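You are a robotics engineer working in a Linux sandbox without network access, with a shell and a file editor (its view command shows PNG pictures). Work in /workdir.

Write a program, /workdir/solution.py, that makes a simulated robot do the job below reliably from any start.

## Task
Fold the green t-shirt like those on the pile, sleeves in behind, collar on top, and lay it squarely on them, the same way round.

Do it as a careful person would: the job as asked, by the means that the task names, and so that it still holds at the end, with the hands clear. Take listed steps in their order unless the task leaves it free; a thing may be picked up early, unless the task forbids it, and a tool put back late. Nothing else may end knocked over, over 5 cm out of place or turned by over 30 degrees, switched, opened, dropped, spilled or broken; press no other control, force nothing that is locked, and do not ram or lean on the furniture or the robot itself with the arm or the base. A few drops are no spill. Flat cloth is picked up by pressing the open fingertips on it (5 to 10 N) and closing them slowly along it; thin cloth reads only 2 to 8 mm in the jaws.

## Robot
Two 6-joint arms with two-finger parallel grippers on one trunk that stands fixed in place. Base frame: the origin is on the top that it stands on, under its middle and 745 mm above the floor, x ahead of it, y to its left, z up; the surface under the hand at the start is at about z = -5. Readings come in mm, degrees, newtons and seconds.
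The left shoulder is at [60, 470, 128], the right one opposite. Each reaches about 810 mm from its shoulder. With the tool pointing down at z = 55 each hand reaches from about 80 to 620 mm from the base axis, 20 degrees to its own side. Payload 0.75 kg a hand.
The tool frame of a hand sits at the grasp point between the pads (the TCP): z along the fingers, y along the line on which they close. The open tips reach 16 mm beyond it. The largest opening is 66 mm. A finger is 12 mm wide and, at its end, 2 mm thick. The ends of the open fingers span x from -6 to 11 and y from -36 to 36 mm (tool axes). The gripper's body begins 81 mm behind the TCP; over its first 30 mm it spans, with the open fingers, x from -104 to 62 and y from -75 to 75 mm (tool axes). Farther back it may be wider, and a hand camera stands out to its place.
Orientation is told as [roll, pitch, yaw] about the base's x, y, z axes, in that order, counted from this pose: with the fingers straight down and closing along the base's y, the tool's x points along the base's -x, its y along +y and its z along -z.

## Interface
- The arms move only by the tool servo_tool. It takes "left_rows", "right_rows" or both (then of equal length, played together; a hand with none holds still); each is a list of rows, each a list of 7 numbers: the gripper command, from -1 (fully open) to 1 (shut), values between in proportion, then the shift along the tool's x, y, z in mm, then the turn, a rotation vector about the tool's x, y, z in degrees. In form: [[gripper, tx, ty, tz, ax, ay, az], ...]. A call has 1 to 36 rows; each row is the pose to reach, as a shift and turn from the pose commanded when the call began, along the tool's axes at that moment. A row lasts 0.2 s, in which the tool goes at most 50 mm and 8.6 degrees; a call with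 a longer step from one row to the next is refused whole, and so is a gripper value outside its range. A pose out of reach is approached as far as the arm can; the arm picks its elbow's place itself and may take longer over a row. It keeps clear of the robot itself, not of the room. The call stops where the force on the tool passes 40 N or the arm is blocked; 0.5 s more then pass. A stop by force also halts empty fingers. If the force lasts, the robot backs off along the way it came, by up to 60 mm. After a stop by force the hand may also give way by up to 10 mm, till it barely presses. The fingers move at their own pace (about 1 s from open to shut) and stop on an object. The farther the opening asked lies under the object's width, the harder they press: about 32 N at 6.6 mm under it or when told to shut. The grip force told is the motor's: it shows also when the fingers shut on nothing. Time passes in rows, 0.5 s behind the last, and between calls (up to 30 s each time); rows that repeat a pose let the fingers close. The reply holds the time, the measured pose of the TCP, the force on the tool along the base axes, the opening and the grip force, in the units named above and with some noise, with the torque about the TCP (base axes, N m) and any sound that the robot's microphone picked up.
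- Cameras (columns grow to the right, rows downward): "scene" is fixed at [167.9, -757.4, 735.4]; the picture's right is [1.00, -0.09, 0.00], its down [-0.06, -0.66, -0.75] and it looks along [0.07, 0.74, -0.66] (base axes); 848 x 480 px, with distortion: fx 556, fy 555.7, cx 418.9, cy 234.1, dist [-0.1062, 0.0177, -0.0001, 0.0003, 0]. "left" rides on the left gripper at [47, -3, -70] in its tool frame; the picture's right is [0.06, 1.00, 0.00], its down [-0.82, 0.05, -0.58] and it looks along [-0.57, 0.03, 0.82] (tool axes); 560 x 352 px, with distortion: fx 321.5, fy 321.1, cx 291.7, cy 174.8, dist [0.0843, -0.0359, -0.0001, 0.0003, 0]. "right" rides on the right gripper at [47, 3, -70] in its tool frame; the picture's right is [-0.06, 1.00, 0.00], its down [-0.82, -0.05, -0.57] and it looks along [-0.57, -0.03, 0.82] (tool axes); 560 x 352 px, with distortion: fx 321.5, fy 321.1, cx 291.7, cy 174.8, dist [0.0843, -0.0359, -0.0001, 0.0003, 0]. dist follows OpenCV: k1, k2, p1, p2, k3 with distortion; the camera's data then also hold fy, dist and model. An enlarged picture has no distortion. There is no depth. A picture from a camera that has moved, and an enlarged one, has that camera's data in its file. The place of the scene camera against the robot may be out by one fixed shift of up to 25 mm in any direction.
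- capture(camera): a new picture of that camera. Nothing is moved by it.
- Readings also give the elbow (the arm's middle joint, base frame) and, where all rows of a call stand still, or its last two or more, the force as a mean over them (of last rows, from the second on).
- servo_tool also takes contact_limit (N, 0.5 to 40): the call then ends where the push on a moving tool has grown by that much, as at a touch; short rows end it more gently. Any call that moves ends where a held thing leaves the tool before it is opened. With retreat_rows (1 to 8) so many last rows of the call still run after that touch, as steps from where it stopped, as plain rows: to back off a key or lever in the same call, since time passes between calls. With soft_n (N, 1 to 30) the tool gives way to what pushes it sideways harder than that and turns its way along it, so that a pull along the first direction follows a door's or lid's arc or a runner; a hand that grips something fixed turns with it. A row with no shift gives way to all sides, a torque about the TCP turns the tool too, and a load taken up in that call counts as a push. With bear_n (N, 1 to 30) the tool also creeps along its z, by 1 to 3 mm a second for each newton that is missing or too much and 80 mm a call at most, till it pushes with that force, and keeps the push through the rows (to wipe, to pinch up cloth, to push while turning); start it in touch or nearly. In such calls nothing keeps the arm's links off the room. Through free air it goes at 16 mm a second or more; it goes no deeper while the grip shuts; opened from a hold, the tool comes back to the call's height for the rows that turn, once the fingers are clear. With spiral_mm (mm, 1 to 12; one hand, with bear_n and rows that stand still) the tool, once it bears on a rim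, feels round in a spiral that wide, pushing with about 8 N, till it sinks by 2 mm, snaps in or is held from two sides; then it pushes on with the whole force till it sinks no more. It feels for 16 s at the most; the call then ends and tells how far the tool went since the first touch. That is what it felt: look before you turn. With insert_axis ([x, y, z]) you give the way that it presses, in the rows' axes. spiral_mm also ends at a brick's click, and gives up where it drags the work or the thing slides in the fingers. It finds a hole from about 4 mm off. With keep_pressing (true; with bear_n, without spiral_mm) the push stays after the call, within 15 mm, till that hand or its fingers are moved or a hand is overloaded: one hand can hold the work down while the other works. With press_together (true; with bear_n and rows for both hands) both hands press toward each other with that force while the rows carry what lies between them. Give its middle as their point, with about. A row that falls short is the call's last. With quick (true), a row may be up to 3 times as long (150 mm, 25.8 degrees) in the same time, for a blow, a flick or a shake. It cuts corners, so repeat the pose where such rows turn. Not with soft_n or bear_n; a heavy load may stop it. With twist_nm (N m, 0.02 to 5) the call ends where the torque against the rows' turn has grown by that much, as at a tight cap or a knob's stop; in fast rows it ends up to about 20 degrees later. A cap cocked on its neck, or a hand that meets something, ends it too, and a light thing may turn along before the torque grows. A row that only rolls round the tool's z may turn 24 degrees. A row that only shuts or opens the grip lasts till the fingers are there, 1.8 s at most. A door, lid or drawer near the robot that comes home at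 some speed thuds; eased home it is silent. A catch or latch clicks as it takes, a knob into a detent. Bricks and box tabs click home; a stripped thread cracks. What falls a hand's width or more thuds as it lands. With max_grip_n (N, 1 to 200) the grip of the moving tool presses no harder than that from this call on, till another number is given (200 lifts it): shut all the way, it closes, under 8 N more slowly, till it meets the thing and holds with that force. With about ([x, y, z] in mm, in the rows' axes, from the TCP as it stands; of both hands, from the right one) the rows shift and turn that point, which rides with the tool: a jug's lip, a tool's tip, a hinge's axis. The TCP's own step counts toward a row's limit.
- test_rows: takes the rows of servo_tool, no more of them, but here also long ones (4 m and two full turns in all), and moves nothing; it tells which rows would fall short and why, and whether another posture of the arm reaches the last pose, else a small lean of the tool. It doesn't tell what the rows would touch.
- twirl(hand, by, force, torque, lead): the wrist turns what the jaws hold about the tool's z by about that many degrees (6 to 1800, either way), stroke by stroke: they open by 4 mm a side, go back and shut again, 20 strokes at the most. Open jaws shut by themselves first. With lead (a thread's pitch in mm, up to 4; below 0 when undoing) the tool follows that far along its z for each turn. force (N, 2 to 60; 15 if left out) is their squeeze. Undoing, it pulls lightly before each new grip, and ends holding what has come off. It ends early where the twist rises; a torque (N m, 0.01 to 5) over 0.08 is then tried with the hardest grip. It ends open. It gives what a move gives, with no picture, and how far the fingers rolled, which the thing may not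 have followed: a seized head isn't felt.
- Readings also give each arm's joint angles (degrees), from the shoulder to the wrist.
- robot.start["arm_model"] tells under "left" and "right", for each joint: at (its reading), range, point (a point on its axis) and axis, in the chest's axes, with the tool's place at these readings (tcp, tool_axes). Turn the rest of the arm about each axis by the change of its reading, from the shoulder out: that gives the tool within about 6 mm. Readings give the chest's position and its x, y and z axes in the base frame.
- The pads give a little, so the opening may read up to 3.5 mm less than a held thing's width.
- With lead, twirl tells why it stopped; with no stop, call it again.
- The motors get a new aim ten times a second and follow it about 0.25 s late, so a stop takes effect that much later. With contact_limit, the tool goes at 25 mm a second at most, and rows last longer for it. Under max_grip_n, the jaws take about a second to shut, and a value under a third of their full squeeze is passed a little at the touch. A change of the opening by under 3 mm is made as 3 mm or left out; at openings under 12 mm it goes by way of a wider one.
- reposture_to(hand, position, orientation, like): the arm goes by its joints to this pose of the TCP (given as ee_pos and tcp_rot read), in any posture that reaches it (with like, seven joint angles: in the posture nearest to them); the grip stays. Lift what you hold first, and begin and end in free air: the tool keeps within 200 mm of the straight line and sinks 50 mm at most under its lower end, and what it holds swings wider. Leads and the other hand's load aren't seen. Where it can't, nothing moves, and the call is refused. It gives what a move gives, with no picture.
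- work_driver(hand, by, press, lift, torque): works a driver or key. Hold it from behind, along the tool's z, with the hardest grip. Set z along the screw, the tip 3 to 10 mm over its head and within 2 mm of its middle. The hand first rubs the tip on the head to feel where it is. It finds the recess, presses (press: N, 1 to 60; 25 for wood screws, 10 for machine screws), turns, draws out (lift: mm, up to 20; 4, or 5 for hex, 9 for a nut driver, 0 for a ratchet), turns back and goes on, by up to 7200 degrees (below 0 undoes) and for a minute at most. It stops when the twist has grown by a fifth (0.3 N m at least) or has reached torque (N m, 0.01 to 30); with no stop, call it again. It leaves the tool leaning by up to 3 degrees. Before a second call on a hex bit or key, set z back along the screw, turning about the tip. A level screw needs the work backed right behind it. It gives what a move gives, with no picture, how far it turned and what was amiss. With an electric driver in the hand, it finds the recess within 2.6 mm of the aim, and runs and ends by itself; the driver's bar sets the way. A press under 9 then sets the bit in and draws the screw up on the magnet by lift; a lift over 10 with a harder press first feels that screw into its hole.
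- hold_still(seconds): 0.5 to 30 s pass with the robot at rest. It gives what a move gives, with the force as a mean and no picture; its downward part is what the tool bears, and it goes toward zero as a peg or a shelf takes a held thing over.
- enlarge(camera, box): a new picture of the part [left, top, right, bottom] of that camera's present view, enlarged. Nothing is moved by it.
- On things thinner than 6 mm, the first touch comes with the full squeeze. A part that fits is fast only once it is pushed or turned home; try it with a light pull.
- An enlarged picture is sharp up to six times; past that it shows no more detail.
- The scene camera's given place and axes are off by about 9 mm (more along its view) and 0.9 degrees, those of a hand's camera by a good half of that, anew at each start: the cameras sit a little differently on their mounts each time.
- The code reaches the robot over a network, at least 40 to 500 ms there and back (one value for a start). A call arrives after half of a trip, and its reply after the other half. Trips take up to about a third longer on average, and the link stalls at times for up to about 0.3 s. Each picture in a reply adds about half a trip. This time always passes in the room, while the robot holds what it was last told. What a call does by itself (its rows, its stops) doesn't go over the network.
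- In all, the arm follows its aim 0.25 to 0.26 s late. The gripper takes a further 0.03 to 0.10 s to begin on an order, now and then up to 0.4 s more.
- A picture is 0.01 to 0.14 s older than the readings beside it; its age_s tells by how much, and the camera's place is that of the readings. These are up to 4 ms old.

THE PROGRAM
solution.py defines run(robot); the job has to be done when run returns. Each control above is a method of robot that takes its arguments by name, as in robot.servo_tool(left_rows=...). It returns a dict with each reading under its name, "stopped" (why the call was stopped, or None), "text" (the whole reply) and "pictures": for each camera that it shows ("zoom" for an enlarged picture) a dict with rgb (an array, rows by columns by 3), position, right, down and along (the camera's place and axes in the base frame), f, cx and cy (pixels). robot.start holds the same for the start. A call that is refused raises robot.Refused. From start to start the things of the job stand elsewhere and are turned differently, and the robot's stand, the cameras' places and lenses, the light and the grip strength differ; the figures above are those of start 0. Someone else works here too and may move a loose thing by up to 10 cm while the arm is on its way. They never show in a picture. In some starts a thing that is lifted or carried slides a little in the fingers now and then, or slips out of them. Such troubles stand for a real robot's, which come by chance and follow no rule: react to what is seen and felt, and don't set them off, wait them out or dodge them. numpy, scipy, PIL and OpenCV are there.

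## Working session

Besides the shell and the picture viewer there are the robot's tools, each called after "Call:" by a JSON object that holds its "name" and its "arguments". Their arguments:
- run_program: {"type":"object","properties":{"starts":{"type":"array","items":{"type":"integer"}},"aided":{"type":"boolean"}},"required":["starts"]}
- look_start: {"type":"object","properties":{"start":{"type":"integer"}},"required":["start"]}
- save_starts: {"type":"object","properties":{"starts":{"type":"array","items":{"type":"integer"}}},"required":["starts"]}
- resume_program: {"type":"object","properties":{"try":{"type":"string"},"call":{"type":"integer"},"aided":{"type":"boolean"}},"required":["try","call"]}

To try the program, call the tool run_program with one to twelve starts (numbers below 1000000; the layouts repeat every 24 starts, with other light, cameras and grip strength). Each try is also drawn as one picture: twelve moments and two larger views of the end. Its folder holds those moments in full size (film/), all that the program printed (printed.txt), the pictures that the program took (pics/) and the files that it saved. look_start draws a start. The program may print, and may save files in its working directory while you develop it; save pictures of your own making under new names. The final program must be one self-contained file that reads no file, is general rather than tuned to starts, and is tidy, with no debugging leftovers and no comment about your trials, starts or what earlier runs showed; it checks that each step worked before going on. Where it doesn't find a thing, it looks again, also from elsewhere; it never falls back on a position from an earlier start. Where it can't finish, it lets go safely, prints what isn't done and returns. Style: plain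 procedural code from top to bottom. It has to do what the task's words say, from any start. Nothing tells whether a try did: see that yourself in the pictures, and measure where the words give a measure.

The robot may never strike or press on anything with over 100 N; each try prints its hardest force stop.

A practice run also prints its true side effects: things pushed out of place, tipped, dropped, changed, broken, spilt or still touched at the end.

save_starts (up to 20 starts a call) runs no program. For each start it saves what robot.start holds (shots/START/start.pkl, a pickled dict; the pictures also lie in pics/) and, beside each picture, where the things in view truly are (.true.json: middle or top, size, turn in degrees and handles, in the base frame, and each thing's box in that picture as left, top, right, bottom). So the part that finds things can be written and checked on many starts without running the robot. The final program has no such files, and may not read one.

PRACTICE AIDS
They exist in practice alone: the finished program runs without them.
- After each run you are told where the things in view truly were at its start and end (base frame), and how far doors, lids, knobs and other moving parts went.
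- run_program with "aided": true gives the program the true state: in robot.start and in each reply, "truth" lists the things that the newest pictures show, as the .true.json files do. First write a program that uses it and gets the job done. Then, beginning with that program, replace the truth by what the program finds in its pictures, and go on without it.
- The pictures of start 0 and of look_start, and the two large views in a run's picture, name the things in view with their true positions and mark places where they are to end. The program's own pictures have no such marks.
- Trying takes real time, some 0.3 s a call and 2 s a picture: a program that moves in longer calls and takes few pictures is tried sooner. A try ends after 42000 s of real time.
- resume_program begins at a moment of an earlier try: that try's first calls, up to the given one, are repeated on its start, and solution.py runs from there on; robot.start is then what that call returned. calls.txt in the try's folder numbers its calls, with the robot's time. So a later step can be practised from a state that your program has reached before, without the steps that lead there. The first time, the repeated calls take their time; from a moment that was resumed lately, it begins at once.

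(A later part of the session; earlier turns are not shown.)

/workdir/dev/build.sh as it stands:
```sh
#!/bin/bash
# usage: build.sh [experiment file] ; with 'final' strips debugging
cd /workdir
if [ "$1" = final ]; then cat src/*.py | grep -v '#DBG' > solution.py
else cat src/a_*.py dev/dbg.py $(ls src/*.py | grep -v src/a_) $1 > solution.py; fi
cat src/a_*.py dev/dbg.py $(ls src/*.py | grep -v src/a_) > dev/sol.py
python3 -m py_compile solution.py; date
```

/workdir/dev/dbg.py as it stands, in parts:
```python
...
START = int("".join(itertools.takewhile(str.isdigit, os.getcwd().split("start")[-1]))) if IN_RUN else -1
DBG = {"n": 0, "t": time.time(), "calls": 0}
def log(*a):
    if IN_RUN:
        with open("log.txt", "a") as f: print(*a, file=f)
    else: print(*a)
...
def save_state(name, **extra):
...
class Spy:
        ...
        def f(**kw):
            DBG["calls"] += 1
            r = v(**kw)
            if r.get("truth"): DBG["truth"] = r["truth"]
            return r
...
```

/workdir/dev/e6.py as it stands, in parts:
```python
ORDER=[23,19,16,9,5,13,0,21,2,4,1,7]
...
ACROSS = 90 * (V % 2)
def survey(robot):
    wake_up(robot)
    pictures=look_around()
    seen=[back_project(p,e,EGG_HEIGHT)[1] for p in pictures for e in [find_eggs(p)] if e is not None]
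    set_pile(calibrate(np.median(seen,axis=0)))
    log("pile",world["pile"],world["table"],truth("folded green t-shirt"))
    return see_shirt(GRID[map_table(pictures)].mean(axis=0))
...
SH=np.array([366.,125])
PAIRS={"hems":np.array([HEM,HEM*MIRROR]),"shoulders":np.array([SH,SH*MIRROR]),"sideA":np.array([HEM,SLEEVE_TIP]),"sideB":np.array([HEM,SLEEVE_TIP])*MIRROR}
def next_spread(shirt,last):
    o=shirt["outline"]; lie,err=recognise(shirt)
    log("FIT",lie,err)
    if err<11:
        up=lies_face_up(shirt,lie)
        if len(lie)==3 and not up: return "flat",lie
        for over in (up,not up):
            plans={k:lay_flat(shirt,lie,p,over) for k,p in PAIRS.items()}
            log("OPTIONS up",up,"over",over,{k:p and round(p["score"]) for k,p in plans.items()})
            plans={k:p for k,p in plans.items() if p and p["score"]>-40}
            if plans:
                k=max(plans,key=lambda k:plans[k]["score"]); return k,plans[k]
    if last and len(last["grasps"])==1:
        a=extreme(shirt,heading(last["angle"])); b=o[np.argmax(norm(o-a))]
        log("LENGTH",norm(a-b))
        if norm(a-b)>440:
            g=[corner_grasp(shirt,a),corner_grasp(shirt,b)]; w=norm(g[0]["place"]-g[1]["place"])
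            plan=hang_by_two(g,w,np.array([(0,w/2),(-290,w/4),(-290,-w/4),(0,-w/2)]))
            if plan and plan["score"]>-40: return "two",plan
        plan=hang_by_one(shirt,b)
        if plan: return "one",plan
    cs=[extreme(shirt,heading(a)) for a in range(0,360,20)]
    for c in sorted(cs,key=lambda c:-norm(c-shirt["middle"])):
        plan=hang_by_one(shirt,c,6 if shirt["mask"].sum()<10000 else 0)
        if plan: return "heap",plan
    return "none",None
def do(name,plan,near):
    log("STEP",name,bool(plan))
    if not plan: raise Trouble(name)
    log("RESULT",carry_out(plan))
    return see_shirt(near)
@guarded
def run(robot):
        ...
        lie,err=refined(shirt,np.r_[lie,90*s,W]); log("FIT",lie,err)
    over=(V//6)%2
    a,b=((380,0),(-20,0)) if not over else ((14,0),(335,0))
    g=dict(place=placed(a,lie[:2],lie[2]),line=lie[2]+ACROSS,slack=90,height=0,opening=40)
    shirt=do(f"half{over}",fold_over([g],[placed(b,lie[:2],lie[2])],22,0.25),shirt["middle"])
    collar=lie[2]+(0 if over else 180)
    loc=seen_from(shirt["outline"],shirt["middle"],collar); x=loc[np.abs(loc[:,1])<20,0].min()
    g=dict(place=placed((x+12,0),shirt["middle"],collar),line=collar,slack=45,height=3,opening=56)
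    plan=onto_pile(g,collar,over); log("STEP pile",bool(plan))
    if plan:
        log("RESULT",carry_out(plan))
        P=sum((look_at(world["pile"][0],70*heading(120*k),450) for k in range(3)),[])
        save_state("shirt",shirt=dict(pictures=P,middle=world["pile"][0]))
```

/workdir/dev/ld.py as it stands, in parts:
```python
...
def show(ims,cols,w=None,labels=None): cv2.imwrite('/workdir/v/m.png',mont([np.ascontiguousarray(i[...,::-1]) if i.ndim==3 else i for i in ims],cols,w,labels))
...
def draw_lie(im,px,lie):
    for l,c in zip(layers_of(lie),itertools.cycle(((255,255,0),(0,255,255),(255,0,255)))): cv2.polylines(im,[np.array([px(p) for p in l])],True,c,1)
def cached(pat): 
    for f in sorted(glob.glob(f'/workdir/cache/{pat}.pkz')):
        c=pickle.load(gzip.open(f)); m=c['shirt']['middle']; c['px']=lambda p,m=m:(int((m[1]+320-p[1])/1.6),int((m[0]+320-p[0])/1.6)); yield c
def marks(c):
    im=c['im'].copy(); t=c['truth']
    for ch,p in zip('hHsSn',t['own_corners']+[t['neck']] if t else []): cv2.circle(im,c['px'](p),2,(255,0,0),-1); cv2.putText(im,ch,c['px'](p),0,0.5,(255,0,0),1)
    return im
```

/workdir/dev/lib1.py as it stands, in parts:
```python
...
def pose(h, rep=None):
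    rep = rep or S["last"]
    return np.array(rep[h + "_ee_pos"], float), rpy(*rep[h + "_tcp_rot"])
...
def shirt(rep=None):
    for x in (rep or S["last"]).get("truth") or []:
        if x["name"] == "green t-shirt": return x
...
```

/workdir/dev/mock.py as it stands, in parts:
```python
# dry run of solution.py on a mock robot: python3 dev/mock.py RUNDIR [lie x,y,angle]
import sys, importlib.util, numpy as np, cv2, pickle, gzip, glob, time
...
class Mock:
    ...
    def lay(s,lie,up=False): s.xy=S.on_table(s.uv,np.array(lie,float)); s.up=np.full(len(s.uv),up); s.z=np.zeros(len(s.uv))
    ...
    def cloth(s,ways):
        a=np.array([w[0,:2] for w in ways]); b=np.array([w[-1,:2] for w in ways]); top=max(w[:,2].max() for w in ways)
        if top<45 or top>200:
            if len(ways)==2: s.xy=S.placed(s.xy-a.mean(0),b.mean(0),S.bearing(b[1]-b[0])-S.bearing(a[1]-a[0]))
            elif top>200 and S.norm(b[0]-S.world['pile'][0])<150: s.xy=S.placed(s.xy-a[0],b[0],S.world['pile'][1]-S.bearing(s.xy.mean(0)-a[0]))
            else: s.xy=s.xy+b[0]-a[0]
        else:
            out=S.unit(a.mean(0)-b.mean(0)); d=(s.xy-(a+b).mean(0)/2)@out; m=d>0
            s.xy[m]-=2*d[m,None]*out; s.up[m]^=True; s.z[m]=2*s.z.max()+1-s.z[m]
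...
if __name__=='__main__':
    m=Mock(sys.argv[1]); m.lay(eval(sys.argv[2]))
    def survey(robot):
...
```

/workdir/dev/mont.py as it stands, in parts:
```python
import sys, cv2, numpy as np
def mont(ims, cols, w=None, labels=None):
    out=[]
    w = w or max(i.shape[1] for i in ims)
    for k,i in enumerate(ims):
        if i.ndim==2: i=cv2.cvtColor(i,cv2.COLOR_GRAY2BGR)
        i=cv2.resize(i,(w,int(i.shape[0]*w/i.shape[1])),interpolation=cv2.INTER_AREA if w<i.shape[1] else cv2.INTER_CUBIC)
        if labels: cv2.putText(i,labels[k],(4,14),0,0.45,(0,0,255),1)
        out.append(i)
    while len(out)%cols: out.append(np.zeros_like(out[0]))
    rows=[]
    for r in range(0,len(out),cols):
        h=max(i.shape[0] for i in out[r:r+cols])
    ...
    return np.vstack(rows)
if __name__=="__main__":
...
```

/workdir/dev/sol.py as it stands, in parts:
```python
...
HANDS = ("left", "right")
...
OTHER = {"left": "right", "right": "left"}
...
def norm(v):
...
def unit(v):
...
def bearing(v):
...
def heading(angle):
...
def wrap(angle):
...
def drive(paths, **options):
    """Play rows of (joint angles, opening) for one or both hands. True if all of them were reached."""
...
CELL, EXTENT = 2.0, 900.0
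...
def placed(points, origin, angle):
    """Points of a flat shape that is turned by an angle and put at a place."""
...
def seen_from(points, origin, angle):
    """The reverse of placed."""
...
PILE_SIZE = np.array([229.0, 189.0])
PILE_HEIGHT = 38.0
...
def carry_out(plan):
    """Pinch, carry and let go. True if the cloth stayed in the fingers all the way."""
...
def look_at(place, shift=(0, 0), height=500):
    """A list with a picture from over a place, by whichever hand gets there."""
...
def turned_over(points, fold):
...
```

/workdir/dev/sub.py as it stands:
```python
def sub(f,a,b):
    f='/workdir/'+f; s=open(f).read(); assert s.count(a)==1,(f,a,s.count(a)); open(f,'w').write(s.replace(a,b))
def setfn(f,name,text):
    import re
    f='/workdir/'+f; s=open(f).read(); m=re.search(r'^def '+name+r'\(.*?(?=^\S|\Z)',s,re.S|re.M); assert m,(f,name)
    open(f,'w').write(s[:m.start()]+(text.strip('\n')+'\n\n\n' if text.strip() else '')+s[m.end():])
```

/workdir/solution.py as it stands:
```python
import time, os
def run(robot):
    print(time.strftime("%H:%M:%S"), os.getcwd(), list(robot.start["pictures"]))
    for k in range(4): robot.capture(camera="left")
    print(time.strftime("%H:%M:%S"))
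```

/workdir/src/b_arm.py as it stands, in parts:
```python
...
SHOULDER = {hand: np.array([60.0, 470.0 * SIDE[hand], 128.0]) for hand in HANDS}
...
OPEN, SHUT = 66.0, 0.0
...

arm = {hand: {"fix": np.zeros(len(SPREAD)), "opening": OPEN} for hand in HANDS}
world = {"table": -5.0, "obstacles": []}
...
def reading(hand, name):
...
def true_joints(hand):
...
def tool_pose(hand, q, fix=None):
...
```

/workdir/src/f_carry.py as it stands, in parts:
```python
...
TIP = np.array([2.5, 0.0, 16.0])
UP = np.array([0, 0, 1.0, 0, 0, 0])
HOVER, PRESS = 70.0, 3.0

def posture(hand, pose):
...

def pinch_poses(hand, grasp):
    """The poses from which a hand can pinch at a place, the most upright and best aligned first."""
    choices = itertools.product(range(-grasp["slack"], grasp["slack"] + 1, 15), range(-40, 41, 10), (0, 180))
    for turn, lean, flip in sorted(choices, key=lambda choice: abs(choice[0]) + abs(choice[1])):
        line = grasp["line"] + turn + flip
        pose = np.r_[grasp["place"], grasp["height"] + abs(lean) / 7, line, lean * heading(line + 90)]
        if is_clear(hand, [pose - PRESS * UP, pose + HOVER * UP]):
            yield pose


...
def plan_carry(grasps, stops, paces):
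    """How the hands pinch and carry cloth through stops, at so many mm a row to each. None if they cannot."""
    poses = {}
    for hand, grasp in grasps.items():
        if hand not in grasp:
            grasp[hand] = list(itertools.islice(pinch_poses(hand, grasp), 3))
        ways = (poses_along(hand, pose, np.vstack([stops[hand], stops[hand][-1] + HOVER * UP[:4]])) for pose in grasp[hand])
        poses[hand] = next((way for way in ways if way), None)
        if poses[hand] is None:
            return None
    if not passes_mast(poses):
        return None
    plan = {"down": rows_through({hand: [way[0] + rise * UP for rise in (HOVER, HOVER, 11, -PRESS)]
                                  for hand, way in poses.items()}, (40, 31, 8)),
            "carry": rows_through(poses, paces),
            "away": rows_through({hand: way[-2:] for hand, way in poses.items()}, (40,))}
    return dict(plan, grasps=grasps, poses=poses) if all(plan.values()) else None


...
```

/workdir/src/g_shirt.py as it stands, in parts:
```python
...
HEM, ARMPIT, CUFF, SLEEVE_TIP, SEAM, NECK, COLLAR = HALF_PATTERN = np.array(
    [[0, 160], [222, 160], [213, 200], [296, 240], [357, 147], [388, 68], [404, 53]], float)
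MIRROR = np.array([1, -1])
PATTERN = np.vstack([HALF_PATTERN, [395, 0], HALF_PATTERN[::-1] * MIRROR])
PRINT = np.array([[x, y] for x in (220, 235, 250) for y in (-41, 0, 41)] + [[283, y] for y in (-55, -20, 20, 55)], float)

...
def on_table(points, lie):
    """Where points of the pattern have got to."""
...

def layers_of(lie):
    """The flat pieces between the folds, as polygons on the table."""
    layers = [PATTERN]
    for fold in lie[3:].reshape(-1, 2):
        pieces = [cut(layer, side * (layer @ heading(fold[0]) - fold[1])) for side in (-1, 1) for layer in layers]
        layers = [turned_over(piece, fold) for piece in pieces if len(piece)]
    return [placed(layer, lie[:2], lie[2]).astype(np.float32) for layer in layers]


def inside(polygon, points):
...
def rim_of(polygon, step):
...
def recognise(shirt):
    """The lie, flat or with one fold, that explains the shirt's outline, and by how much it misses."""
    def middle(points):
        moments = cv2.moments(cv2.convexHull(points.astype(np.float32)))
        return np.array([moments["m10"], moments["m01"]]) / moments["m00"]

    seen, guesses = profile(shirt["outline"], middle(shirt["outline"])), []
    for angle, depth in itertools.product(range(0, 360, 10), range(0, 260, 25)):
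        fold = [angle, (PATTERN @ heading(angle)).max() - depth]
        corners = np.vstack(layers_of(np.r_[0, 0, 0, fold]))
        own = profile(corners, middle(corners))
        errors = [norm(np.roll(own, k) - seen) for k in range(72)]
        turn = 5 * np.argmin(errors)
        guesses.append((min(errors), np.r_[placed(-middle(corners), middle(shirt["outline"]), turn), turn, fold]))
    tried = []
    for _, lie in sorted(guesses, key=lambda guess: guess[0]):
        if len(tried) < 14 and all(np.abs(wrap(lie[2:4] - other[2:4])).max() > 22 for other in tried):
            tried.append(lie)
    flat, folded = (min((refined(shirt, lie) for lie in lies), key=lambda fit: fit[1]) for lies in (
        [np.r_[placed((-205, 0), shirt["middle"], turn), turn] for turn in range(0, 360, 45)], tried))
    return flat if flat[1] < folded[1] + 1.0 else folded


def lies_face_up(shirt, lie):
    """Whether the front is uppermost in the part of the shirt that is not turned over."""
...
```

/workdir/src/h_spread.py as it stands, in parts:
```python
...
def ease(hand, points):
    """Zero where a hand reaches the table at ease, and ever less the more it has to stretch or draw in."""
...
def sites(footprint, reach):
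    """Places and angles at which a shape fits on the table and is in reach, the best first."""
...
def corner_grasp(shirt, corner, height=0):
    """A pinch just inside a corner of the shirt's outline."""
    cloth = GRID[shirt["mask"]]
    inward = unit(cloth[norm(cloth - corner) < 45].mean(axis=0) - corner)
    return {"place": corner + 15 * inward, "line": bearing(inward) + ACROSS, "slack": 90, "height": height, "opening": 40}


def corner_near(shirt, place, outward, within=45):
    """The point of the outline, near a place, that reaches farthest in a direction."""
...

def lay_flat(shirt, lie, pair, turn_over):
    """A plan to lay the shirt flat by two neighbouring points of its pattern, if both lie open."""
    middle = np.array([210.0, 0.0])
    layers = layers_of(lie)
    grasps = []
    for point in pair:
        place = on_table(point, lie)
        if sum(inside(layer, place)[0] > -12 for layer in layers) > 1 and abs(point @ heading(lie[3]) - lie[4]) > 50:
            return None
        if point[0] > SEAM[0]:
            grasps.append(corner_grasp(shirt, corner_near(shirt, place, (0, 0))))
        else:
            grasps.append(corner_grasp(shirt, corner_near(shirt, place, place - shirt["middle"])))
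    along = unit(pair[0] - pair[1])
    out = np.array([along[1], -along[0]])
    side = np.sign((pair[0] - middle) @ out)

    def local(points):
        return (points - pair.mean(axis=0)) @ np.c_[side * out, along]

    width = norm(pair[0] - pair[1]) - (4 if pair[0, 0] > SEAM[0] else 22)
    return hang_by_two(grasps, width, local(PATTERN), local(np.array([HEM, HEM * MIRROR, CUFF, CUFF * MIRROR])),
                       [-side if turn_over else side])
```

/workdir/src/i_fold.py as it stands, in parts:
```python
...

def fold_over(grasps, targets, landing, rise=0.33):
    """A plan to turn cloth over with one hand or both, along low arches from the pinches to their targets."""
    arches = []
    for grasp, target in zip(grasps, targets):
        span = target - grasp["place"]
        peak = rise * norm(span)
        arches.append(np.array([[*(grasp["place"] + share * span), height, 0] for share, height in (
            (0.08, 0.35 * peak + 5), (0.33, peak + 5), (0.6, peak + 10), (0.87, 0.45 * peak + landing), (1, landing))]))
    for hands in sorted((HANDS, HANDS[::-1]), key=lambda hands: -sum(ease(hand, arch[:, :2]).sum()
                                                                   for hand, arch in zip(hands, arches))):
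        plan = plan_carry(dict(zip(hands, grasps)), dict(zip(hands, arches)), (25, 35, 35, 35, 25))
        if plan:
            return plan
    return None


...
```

View /workdir/v/m.png

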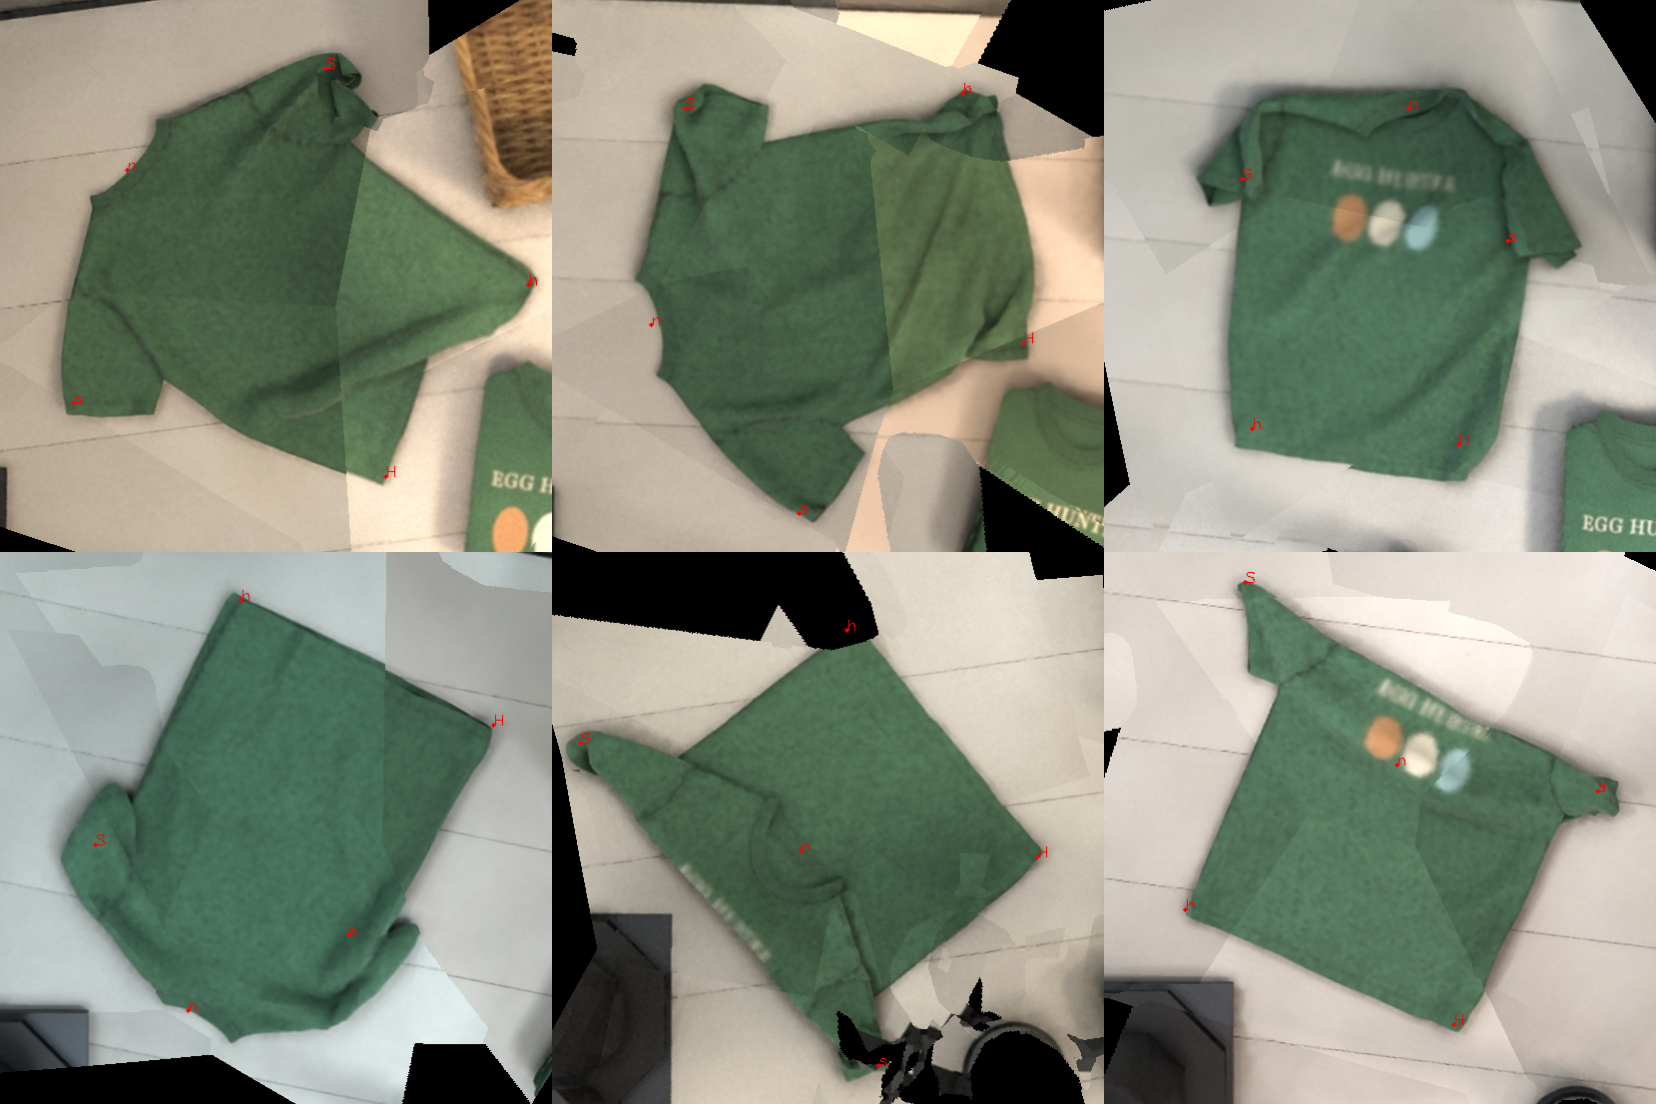

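```bash
cd /workdir && python3 - <<'E'
exec(open('dev/sub.py').read())
# pinch depth learned per hand
sub('src/b_arm.py','"opening": OPEN} for hand','"opening": OPEN, "touch": 3.5} for hand')
sub('src/f_carry.py','HOVER, PRESS = 70.0, 3.0','HOVER = 70.0')
sub('src/f_carry.py','''grasp["height"] + abs(lean) / 7, line''','''grasp["height"] + arm[hand]["touch"] + abs(lean) / 7, line''')
sub('src/f_carry.py','[pose - PRESS * UP, pose + HOVER * UP]','[pose - give(hand, pose) * UP, pose + HOVER * UP]')
sub('src/f_carry.py','(HOVER, HOVER, 11, -PRESS)]','(HOVER, HOVER, 9, -give(hand, way[0]))]')
sub('src/f_carry.py','def pinch_poses(','''def give(hand, pose):
    """How far below the table the hand has to aim to press on it with a few newtons."""
    return norm(pose[:2] - SHOULDER[hand][:2]) / 115


def pinch_poses(''')
setfn('src/f_carry.py','pinch','''
def tip_height(hand):
    tcp, axes = tool_pose(hand, true_joints(hand))
    return (tcp + axes @ TIP)[2] - world["table"]


def pinch(plan, opening):
    """Set the open fingertips down on the cloth, press with a few newtons and shut them. True if all hold cloth."""
    drive({hand: [(q, opening) for q in way[1:]] for hand, way in plan["down"].items()})
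    for press in (1.0, -0.5):
        rows = {}
        for hand, way in plan["poses"].items():
            q = posture(hand, way[0] + UP * (tip_height(hand) - press * give(hand, way[0]) - way[0][2]))
            rows[hand] = [(arm[hand]["q"] if q is None else q, width) for width in (reading(hand, "width").clip(0, OPEN), SHUT)]
        if drive(rows):
            for hand, way in plan["poses"].items():
                arm[hand]["touch"] += np.clip((tip_height(hand) - way[0][2]) / 2, -3, 1.5)
            return all(reading(hand, "width") > 0.6 for hand in rows)
    return False
''')
setfn('src/h_spread.py','hang_by_two','''
def trailing(depth, drag=30):
    """The way (ahead, height) of hands that lay out hanging cloth of some depth behind them."""
    return [(-depth - drag, depth + 25), (-(depth + drag) / 2, depth / 2 + 15), (0, 12)]


def hang_by_two(grasps, width, shape, way, later=(), sides=(1, -1), pace=50):
    """A plan to lift the shirt by two places, stretch it between them and lay it out on the table along a way.

    The shape that it takes lies behind the grasps (x below zero), which end at y = +-width / 2. The places later,
    given likewise, should come to lie in reach of one of the hands named with them. A side of -1 mirrors all of it.
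    """
    footprint = np.vstack([rim_of(shape, 60), rim_of((shape + shape.mean(axis=0)) / 2, 90)])
    places = [grasp["place"] for grasp in grasps]
    rear, top = min(ahead for ahead, _ in way), way[0][1] + 15
    options = []
    for hands, side in itertools.product((HANDS, HANDS[::-1]), sides):
        if all(next(pinch_poses(hand, grasp), None) is not None for hand, grasp in zip(hands, grasps)):
            ends = np.array([(0, side * width / 2), (0, -side * width / 2)])
            options += [(*site, hands, ends) for site in sites(footprint * [1, side], lambda put: sum(
                ease(hand, put(end)) + ease(hand, put(end + (rear, 0))) for hand, end in zip(hands, ends)) + sum(
                np.max([ease(hand, put(place * [1, side])) for hand in users], axis=0) for place, users in later))]
    for score, origin, angle, hands, ends in sorted(options, key=lambda option: -option[0])[:80]:
        ends = placed(ends, origin, angle)
        turn = wrap(bearing(ends[1] - ends[0]) - bearing(places[1] - places[0]))
        begins = ends + way[0][0] * heading(angle)
        middle = np.mean(places, axis=0)
        swung = [placed(places - middle, middle + share * (begins.mean(axis=0) - middle), share * turn) for share in (0.2, 0.6)]
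        stops = {hand: np.array([[*places[i], 60, 0], [*swung[0][i], 0.75 * top, 0.2 * turn], [*swung[1][i], top, 0.6 * turn],
                                 [*begins[i], top, turn], [*begins[i], top, turn]]
                                + [[*(ends[i] + ahead * heading(angle)), height, turn] for ahead, height in way])
                 for i, hand in enumerate(hands)}
        plan = abs(turn) < 135 and plan_carry(dict(zip(hands, grasps)), stops, [35, 70, 70, 50, 40, 8] + [pace] * (len(way) - 1))
        if plan:
            return dict(plan, angle=angle, ends=ends, middle=origin + shape[:, 0].mean() * heading(angle), score=score)
    return None
''')
setfn('src/h_spread.py','lay_flat','''
def lay_flat(shirt, lie, pair, turn_over):
    """A plan to lay the shirt flat by two neighbouring points of its pattern, if both lie open."""
    middle = np.array([210.0, 0.0])
    layers = layers_of(lie)
    grasps = []
    for point in pair:
        place = on_table(point, lie)
        if sum(inside(layer, place)[0] > -12 for layer in layers) > 1 and abs(point @ heading(lie[3]) - lie[4]) > 50:
            return None
        if point[0] > SEAM[0]:
            grasps.append(corner_grasp(shirt, corner_near(shirt, place, (0, 0))))
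        else:
            grasps.append(corner_grasp(shirt, corner_near(shirt, place, place - shirt["middle"])))
    along = unit(pair[0] - pair[1])
    out = np.array([along[1], -along[0]])
    side = np.sign((pair[0] - middle) @ out)

    def local(points):
        return (points - pair.mean(axis=0)) @ np.c_[side * out, along]

    width = norm(pair[0] - pair[1]) - (4 if pair[0, 0] > SEAM[0] else 22)
    shape = local(BODY if pair[0, 0] == pair[1, 0] else PATTERN)
    return hang_by_two(grasps, width, shape, trailing(-shape[:, 0].min() - 15),
                       [(local(np.array([0, 0])), HANDS), (local(middle), HANDS[:1]), (local(middle), HANDS[1:])],
                       [-side if turn_over else side])
''')
sub('src/h_spread.py','bearing(inward) + ACROSS','bearing(inward)')
sub('src/g_shirt.py','''PRINT = np''','''BODY = PATTERN[np.abs(PATTERN[:, 1]) <= HEM[1]]
PRINT = np''')
sub('src/g_shirt.py','''def layers_of(lie):''','''def layers_of(lie, pattern=PATTERN):''')
sub('src/g_shirt.py','layers = [PATTERN]','layers = [pattern]')
setfn('src/g_shirt.py','refined','''
def refined(shirt, lie, sleeves=1.0):
    """The lie near a given one that fits the shirt's outline best, and by how much it misses on average.

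    Cloth that is missing from the sleeves counts with the weight given.
    """
    outline, rim = shirt["outline"][::len(shirt["outline"]) // 90], rim_of(PATTERN, 35)
    weights = np.where(np.abs(rim[:, 1]) > HEM[1], sleeves, 1.0)

    def misfit(x):
        whole, body = (np.max([inside(layer, outline) for layer in layers_of(x, part)], axis=0) for part in (PATTERN, BODY))
        beyond = ndimage.map_coordinates(shirt["outside"], (on_table(rim, x).T + EXTENT) / CELL, float, order=1)
        return np.r_[sleeves * whole + (1 - sleeves) * np.clip(0, body, whole), weights * beyond, 0.01 * (x - lie)]

    fit = least_squares(lambda x: misfit(lie + x - 1000), np.full(len(lie), 1000.0), diff_step=2e-4, loss="soft_l1",
                        f_scale=4, max_nfev=25, ftol=1e-3)
    return lie + fit.x - 1000, np.abs(fit.fun[:-len(lie)]).sum() / len(outline)
''')
sub('src/g_shirt.py','''    flat, folded = (min((refined(shirt, lie) for lie in lies), key=lambda fit: fit[1]) for lies in (
        [np.r_[placed((-205, 0), shirt["middle"], turn), turn] for turn in range(0, 360, 45)], tried))
    return flat if flat[1] < folded[1] + 1.0 else folded
''','''    flat = [refined(shirt, np.r_[placed((-205, 0), shirt["middle"], turn), turn], 0.1) for turn in range(0, 360, 45)]
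    DBG["flat"] = min(f[1] for f in flat)  #DBG
    return min(flat + [refined(shirt, lie) for lie in tried], key=lambda fit: fit[1] + len(fit[0]) / 2)
''')
E
dev/build.sh dev/e6.py; cat > dev/t_rec.py <<'E'
exec(open('/workdir/dev/ld.py').read())
sol.log=lambda *a:None
KEY=np.array([HEM,HEM*MIRROR,SLEEVE_TIP,SLEEVE_TIP*MIRROR,[395,0]])
out=[]
for c in cached(sys.argv[1]):
    sh=c['shirt']; t=c['truth']
    if sh['mask'].sum()*4<65000 or not t: continue
    lie,err=recognise(sh); T=np.array(t['own_corners']+[t['neck']])[:,:2]
    w=np.array([1,1,.2,.2,1]); e=[(norm(on_table(KEY*[1,m],lie)-T)*w).max() for m in (1,-1)]
    up=e[0]<e[1]
    out.append((err,f"{c['name']} A{sh['mask'].sum()*4//1000} {'flat' if len(lie)==3 else 'fold'} {err:.1f} (f{sol.DBG['flat']:.0f}) key{min(e):.0f} {'U' if up else 'D'}{'' if lies_face_up(sh,lie)==up else ' FACE!'}"))
out=[o[1] for o in sorted(out)]
for i in range(0,len(out),3): print(' | '.join(out[i:i+3]))
E
python3 dev/t_rec.py '*'
```

```text
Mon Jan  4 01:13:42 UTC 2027
013.2:2 A89 fold 3.0 (f37) key95 U FACE! | 011.2:3 A90 fold 3.2 (f35) key90 U FACE! | 013.1:2 A94 fold 3.2 (f34) key95 D
011.4:2 A99 fold 4.7 (f28) key95 U | 013.13:5 A91 fold 5.2 (f33) key95 U | 013.0:3 A104 fold 5.6 (f29) key95 U
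011.4:3 A102 fold 5.8 (f29) key95 D | 011.19:3 A96 fold 6.2 (f30) key93 U | 011.23:3 A87 fold 6.3 (f40) key97 U
013.16:5 A100 fold 6.5 (f29) key97 D | 013.4:3 A126 flat 6.5 (f6) key94 D | 011.0:3 A110 fold 6.7 (f28) key95 U
013.5:5 A136 flat 6.9 (f7) key96 D | 013.2:5 A127 flat 7.0 (f7) key77 D | 013.1:4 A125 flat 7.2 (f7) key81 D
013.13:3 A126 flat 7.7 (f8) key76 D | 013.2:4 A127 flat 7.7 (f8) key78 D | 013.21:2 A77 fold 7.9 (f47) key96 U
011.13:3 A103 fold 7.9 (f27) key96 U FACE! | 013.5:4 A130 fold 7.9 (f10) key94 D | 013.0:4 A124 fold 8.0 (f13) key117 D
013.1:5 A124 flat 8.1 (f8) key77 D | 011.19:2 A100 fold 8.2 (f29) key98 U | 013.4:4 A122 flat 8.5 (f9) key71 D
013.0:5 A133 flat 8.6 (f9) key91 D | 011.2:2 A105 fold 8.6 (f26) key96 U | 013.23:2 A99 fold 8.7 (f31) key98 D
013.16:2 A100 fold 8.8 (f27) key96 U FACE! | 013.23:5 A99 fold 8.8 (f30) key98 U | 011.13:2 A90 fold 8.8 (f37) key95 D
013.13:2 A87 fold 8.8 (f38) key95 D | 013.2:3 A119 fold 9.0 (f11) key69 U | 013.5:3 A97 fold 9.0 (f36) key87 U
013.4:5 A121 flat 9.0 (f9) key75 D | 013.16:3 A117 flat 9.1 (f9) key86 U | 013.1:3 A129 flat 9.1 (f9) key84 D
013.23:3 A98 fold 9.3 (f31) key98 U | 013.19:4 A86 fold 9.7 (f39) key96 D | 013.4:2 A106 fold 10.0 (f26) key98 U
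013.19:5 A118 flat 10.1 (f10) key72 D | 013.7:2 A71 fold 10.3 (f56) key93 U FACE! | 013.23:4 A97 fold 10.7 (f32) key98 U
013.2:1 A80 fold 11.3 (f52) key209 D FACE! | 013.19:2 A67 fold 12.0 (f60) key106 U | 013.7:5 A81 fold 12.1 (f44) key238 D
013.21:5 A72 fold 12.9 (f48) key416 D FACE! | 011.5:3 A71 fold 13.5 (f60) key432 U FACE! | 013.9:5 A69 fold 13.8 (f54) key74 D FACE!
011.4:1 A76 fold 14.0 (f55) key223 D | 011.16:3 A69 fold 15.9 (f59) key68 D FACE! | 011.2:1 A67 fold 17.9 (f61) key200 U
013.13:4 A65 fold 20.1 (f63) key291 D FACE!
```

```bash
cd /workdir && sed -i 's/SLEEVE_TIP,SLEEVE_TIP\*MIRROR/SLEEVE_TIP*MIRROR,SLEEVE_TIP/' dev/t_rec.py && python3 - <<'E'
exec(open('/workdir/dev/ld.py').read())
ims=[];lab=[]
for n in ('013_start1_04','013_start2_05','013_start13_03','013_start0_05','013_start4_02','013_start16_02','013_start23_03','013_start19_04'):
    c=next(cached(n)); lie,err=recognise(c['shirt']); im=marks(c); draw_lie(im,c['px'],lie); cv2.polylines(im,[np.array([c['px'](p) for p in c['shirt']['outline']])],True,(255,0,255),1); ims.append(im); lab.append(f"{c['name']} {err:.1f}")
show(ims,4,400,lab)
E
```

```text
(no output)
```

View /workdir/v/m.png

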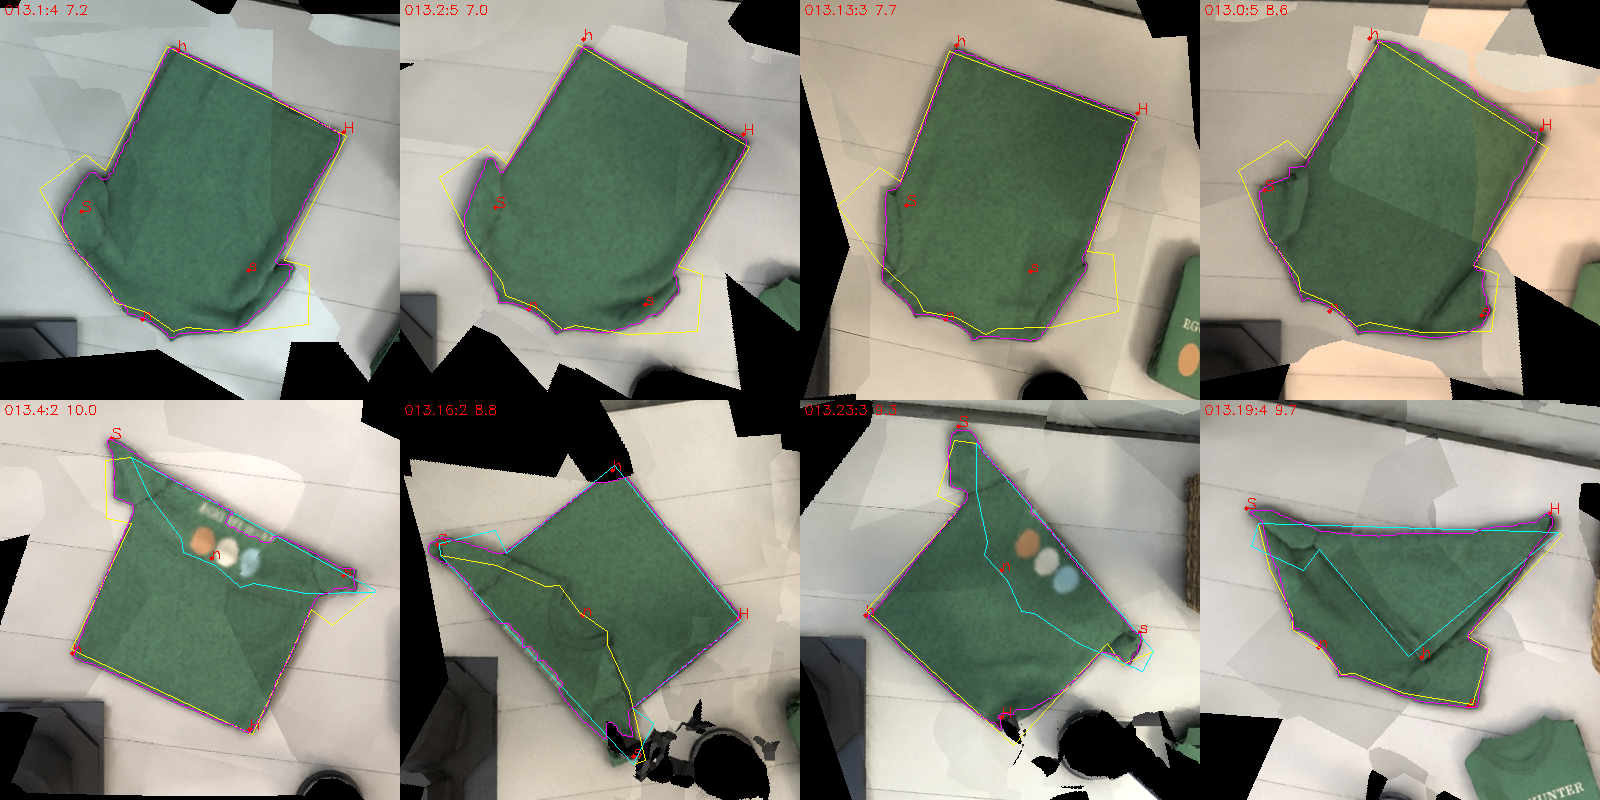

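```bash
cd /workdir && python3 - <<'E'
exec(open('dev/sub.py').read())
setfn('src/i_fold.py','onto_pile','''
def extent(shirt, origin, angle, y=0.0, band=8.0):
    """From where to where the shirt reaches along a line that runs at y beside an axis."""
    local = seen_from(shirt["outline"], origin, angle)
    along = local[np.abs(local[:, 1] - y) <= max(band, np.abs(local[:, 1] - y).min()), 0]
    return along.min(), along.max()


def pile_hand():
    return min(HANDS, key=lambda hand: norm(world["pile"][0] - SHOULDER[hand][:2]))


def fold_sides(shirt, lie, down=False, edge=-108):
    """A plan to lift the shirt by the line of one side fold, and to lay it on its other side."""
    way = [(edge + 115, 335), (edge, 232), (edge - 62, 172), ((edge - 62) / 2, 95), (0, 14)]
    shape = np.array([(20, 215), (-175, 215), (-175, -215), (20, -215)])
    if down:  #DBG
        way, shape = trailing(315), np.array([(20, 195), (-240, 195), (-320, -110), (-130, -215), (20, -215)])  #DBG
    plans = []
    for side in (1, -1):
        hem, shoulder = extent(shirt, lie[:2], lie[2], side * SIDE_FOLD)
        grasps = [{"place": placed((x, side * SIDE_FOLD), lie[:2], lie[2]), "line": lie[2] + 90, "slack": 15, "height": 0,
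                   "opening": 40} for x in (hem + 15, shoulder - 17)]
        plans.append(hang_by_two(grasps, shoulder - hem - 32, shape, way, [(np.array([-80, 0]), [pile_hand()])] * 2,
                                 [-side if down else side], 30))
    return max(filter(None, plans), key=lambda plan: plan["score"], default=None)


def onto_pile(grasp, collar, turn_over=False):
    """A plan to lift the shirt by the line of its last fold and to trail it onto the pile."""
    origin, angle = world["pile"]
    depth = PILE_SIZE[0] - 0.45 * grasp["opening"]
    begin, end = placed([(PILE_SIZE[0] / 2 + 25, 0), (PILE_SIZE[0] / 2 - depth, 0)], origin, angle)
    top = depth + PILE_HEIGHT + 35
    least = wrap(angle - collar + 180 * turn_over)
    for hand, turn in itertools.product((pile_hand(), OTHER[pile_hand()]), (least, least - 360 * np.sign(least))):
        stops = np.array([[*grasp["place"], 60, 0], [*grasp["place"], top, 0], [*begin, top, turn], [*begin, top, turn],
                          [*begin, top - 20, turn], [*(begin + end) / 2, PILE_HEIGHT + 12 + depth / 2, turn],
                          [*end, PILE_HEIGHT + 16, turn]])
        plan = plan_carry({hand: grasp}, {hand: stops}, (25, 40, 40, 20, 8, 30, 30))
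        if plan:
            return plan
    return None


def slide(grasp, target):
    """A plan to drag cloth over the table."""
    stops = np.array([[*(grasp["place"] + 8 * unit(target - grasp["place"])), 14, 0], [*target, 14, 0]])
    plans = (plan_carry({hand: grasp}, {hand: stops}, (10, 30)) for hand in HANDS)
    return next(filter(None, plans), None)
''')
sub('src/i_fold.py','def fold_over','SIDE_FOLD = 90.0\n\n\ndef fold_over')
s=open('dev/e6.py').read()
s=s[s.index('def survey'):s.index('@guarded')]
s=s.replace('''SH*MIRROR]),"sideA":np.array([HEM,SLEEVE_TIP]),"sideB":np.array([HEM,SLEEVE_TIP])*MIRROR}''','''SH*MIRROR]),"sideA":np.array([HEM,SLEEVE_TIP]),"sideB":np.array([HEM,SLEEVE_TIP])*MIRROR}
BONUS={"hems":20,"shoulders":60,"sideA":0,"sideB":0}''')
s=s.replace('if err<11:','if err<11 and shirt["mask"].sum()*4>80000:').replace('''if len(lie)==3 and not up: return "flat",lie''','''if len(lie)==3 and up:
            L=[np.diff(extent(shirt,lie[:2],lie[2],y))[0] for y in (-90,0,90)]; log("LENS",np.array(L))
            if min(L[0],L[2])>365 and L[1]>380: return "flat",lie''').replace('for over in (up,not up)','for over in (not up,up)').replace('key=lambda k:plans[k]["score"]','key=lambda k:plans[k]["score"]+BONUS[k]')
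s='''ORDER=[6,19,16,9,5,13,0,21,2,4,1,7]
V=ORDER.index(START) if START in ORDER else 0
T0=time.time()
'''+s+'''
def strip_of(shirt):
    (cx,cy),(a,b),ang=cv2.minAreaRect(shirt["outline"].astype(np.float32))
    if a<b: a,b,ang=b,a,ang+90
    c=np.array([cx,cy])
    if len(shirt["print"])>200 and (shirt["print"].mean(axis=0)-c)@heading(ang)<0: ang+=180
    log("STRIP",c,round(ang),round(a),round(b),[np.round(extent(shirt,c,ang+90,-x)) for x in (-170,-80,0,80,150)],seen_from(shirt["print"].mean(axis=0),c,ang))
    return c,ang,a,b
def look_pile():
    P=sum((look_at(world["pile"][0],70*heading(120*k),450) for k in range(3)),[])
    save_state("shirt",shirt=dict(pictures=P,middle=world["pile"][0]))
def G(place,line,opening=40,height=0,slack=15): return dict(place=place,line=line,slack=slack,height=height,opening=opening)
@guarded
def run(robot):
    shirt=survey(robot); last=None
    for step in range(9):
        name,plan=next_spread(shirt,last)
        if name=="flat": break
        if time.time()-T0>48*60: return
        shirt=do(name,plan,plan["middle"] if plan else None); last=plan
    lie=plan; over=False; OP=(66,44)[V%2]
    B=V%4==3 and time.time()-T0<36*60
    plan=fold_sides(shirt,lie,B); shirt=do("sides%d"%B,plan,plan["middle"] if plan else None)
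    if B:
        e=plan["ends"]; ang=bearing(e[1]-e[0]); s=np.sign(wrap(plan["angle"]-ang))
        lie,err=refined(shirt,np.r_[placed((-15,-s*75),e[0],ang),ang,90*s,90]); log("FIT",lie,err); m=np.array([1,-s])
        ps=[corner_grasp(shirt,corner_near(shirt,on_table(p*m,lie),placed(d*m,0,lie[2])))["place"] for p,d in ((SLEEVE_TIP,np.array([.3,1])),(HEM,np.array([-1,1])))]
        ts=[placed(turned_over(seen_from(p,lie[:2],lie[2]),(-90*s,92)),lie[:2],lie[2]) for p in ps]
        plan=fold_over([G(p,lie[2]+90,slack=90) for p in ps],ts,18)
        if plan: shirt=do("flap2",plan,shirt["middle"])
        else: shirt=do("flap1",fold_over([G(ps[0],lie[2]+90,slack=90)],ts[:1],18),shirt["middle"])
        c,ang,a,b=strip_of(shirt); ang+=180*(abs(wrap(ang-lie[2]))>90); over=V%8==3
        p,t=((-a/2+14,0),(a/2-70,0)) if over else ((a/2-26,0),(-a/2-15,0))
        shirt=do(f"half{over}",fold_over([G(placed(p,c,ang),ang,slack=45)],[placed(t,c,ang)],24,0.25),shirt["middle"])
        ang+=0 if over else 180
    for k in range(2):
        if B: g=G(placed((extent(shirt,shirt["middle"],ang)[0]+14,0),shirt["middle"],ang),ang,56,3)
        else:
            c,ang,a,b=strip_of(shirt); g=G(placed((a/2-230,0),c,ang),ang,OP)
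        plan=onto_pile(g,ang,over)
        if plan: break
        ends=placed([(x,0) for x in np.array(extent(shirt,shirt["middle"],ang))+[15,-15]],shirt["middle"],ang); e=ends[np.argmin(ends[:,1])]
        shirt=do("slide",slide(G(e,ang,slack=45),e+80*unit(e-shirt["middle"])),shirt["middle"])
    log("STEP pile",bool(plan))
    if plan:
        log("RESULT",carry_out(plan)); look_pile()
        if time.time()-T0<58*60:
            o,ang=world["pile"]; plan=onto_pile(G(placed((-92,0),o,ang),ang,40,PILE_HEIGHT+3),ang); log("STEP again",bool(plan))
            if plan: log("RESULT",carry_out(plan)); look_pile()
'''
open('dev/e7.py','w').write(s)
sub('dev/mock.py','m.lay(eval(sys.argv[2]))','m.lay(eval(sys.argv[2]),True)')
sub('dev/mock.py','''            if len(ways)==2: s.xy''','''            if len(ways)==2 and 330<S.norm(a[0]-a[1])<375:
                n=S.unit(a[0]-a[1])[::-1]*[1,-1]; n*=np.sign((a[0]-s.xy.mean(0))@n)
                for o,d in ((n,a[0]@n),(-n,180-a[0]@n)): m=s.xy@o>d; s.xy=S.turned_over(s.xy,(S.bearing(o),d)); s.z[m]=-1
            if len(ways)==2: s.xy''')
E
dev/build.sh dev/e7.py; for a in "013_start0 550,80,150 V=0" "013_start19 540,30,165 V=3" "013_start16 500,150,170 V=1"; do python3 dev/mock.py $a 2>&1 | grep -v '^  #' | cut -c1-220; done
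```

```text
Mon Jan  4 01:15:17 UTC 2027
FIT [550.5  79.7 150. ] 0.7580268200157017
LENS [383.7 399.4 384.5]
STEP sides0 False
CRASH Traceback (most recent call last):
  File "/workdir/solution.py", line 113, in run
    try: f(Spy(robot))
         ~^^^^^^^^^^^^
  File "/workdir/solution.py", line 1257, in run
    plan=fold_sides(shirt,lie,B); shirt=do("sides%d"%B,plan,plan["middle"] if plan else None)
                                        ~~^^^^^^^^^^^^^^^^^^^^^^^^^^^^^^^^^^^^^^^^^^^^^^^^^^^
  File "/workdir/solution.py", line 1232, in do
    if not plan: raise Trouble(name)
                 ^^^^^^^^^^^^^^^^^^^
S.Trouble: sides0

real 2.254171848297119 sim 15.5
FIT [540.6  29.8 164.9] 0.6984273177070955
LENS [385.1 400.1 383.8]
STEP sides1 True
PLAN r [504.1 -53.5   6.4 434.9  19.3  -5.2] -> [ 460.  -155.9   12.   360.     2.1    9.8] l [164.4  38.    3.5 254.9   0.   -0. ] -> [460.  195.9  12.  180.   49.8   4.9]
RESULT True
FIT [ 622.9 -171.7   89.5  -98.9  -18.8] 14.566728846686368
STEP flap1 True
PLAN l [477.  130.    0.5 179.5  -0.   -0. ] -> [590.4 129.   18.  179.5   8.2  -5.7]
RESULT True
STRIP [590.9  32.3] 78 412 97 [array([-49., -23.]), array([-48.,  -2.]), array([-49.,  13.]), array([-48.,  32.]), array([-48.,  47.])] [ 35.3 -28.9]
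STEP halfTrue False
CRASH Traceback (most recent call last):
  File "/workdir/solution.py", line 113, in run
    try: f(Spy(robot))
         ~^^^^^^^^^^^^
  File "/workdir/solution.py", line 1268, in run
    shirt=do(f"half{over}",fold_over([G(placed(p,c,ang),ang,slack=45)],[placed(t,c,ang)],24,0.25),shirt["middle"])
  File "/workdir/solution.py", line 1232, in do
    if not plan: raise Trouble(name)
                 ^^^^^^^^^^^^^^^^^^^
S.Trouble: halfTrue

real 5.053945541381836 sim 75.0
FIT [500.7 150.1 170. ] 0.8576638862441095
LENS [384.6 399.2 383.1]
STEP sides0 True
PLAN r [471.4  63.9   9.2 455.   39.8   3.5] -> [147.1 -14.5  14.  335.   -6.9  49.5] l [125.7 124.9   3.5 440.   -0.    0. ] -> [372.9 254.5  14.  320.    8.2  -5.7]
RESULT True
STRIP [333.2  71.1] 51 410 186 [array([-92.,  92.]), array([-91.,  92.]), array([-91.,  91.]), array([-91.,  90.]), array([-92.,  90.])] [32.9  1.4]
STEP pile True
PLAN r [317.2  51.7   0.5  50.5  -0.    0. ] -> [ -50.7 -232.6   54.    21.9  -18.1    8.4]
RESULT True
STEP again True
PLAN r [ -48.2 -231.6   38.5  201.9    0.    -0. ] -> [ -52.4 -233.3   54.   201.9    0.    -0. ]
RESULT True
real 5.036189079284668 sim 113.0
```

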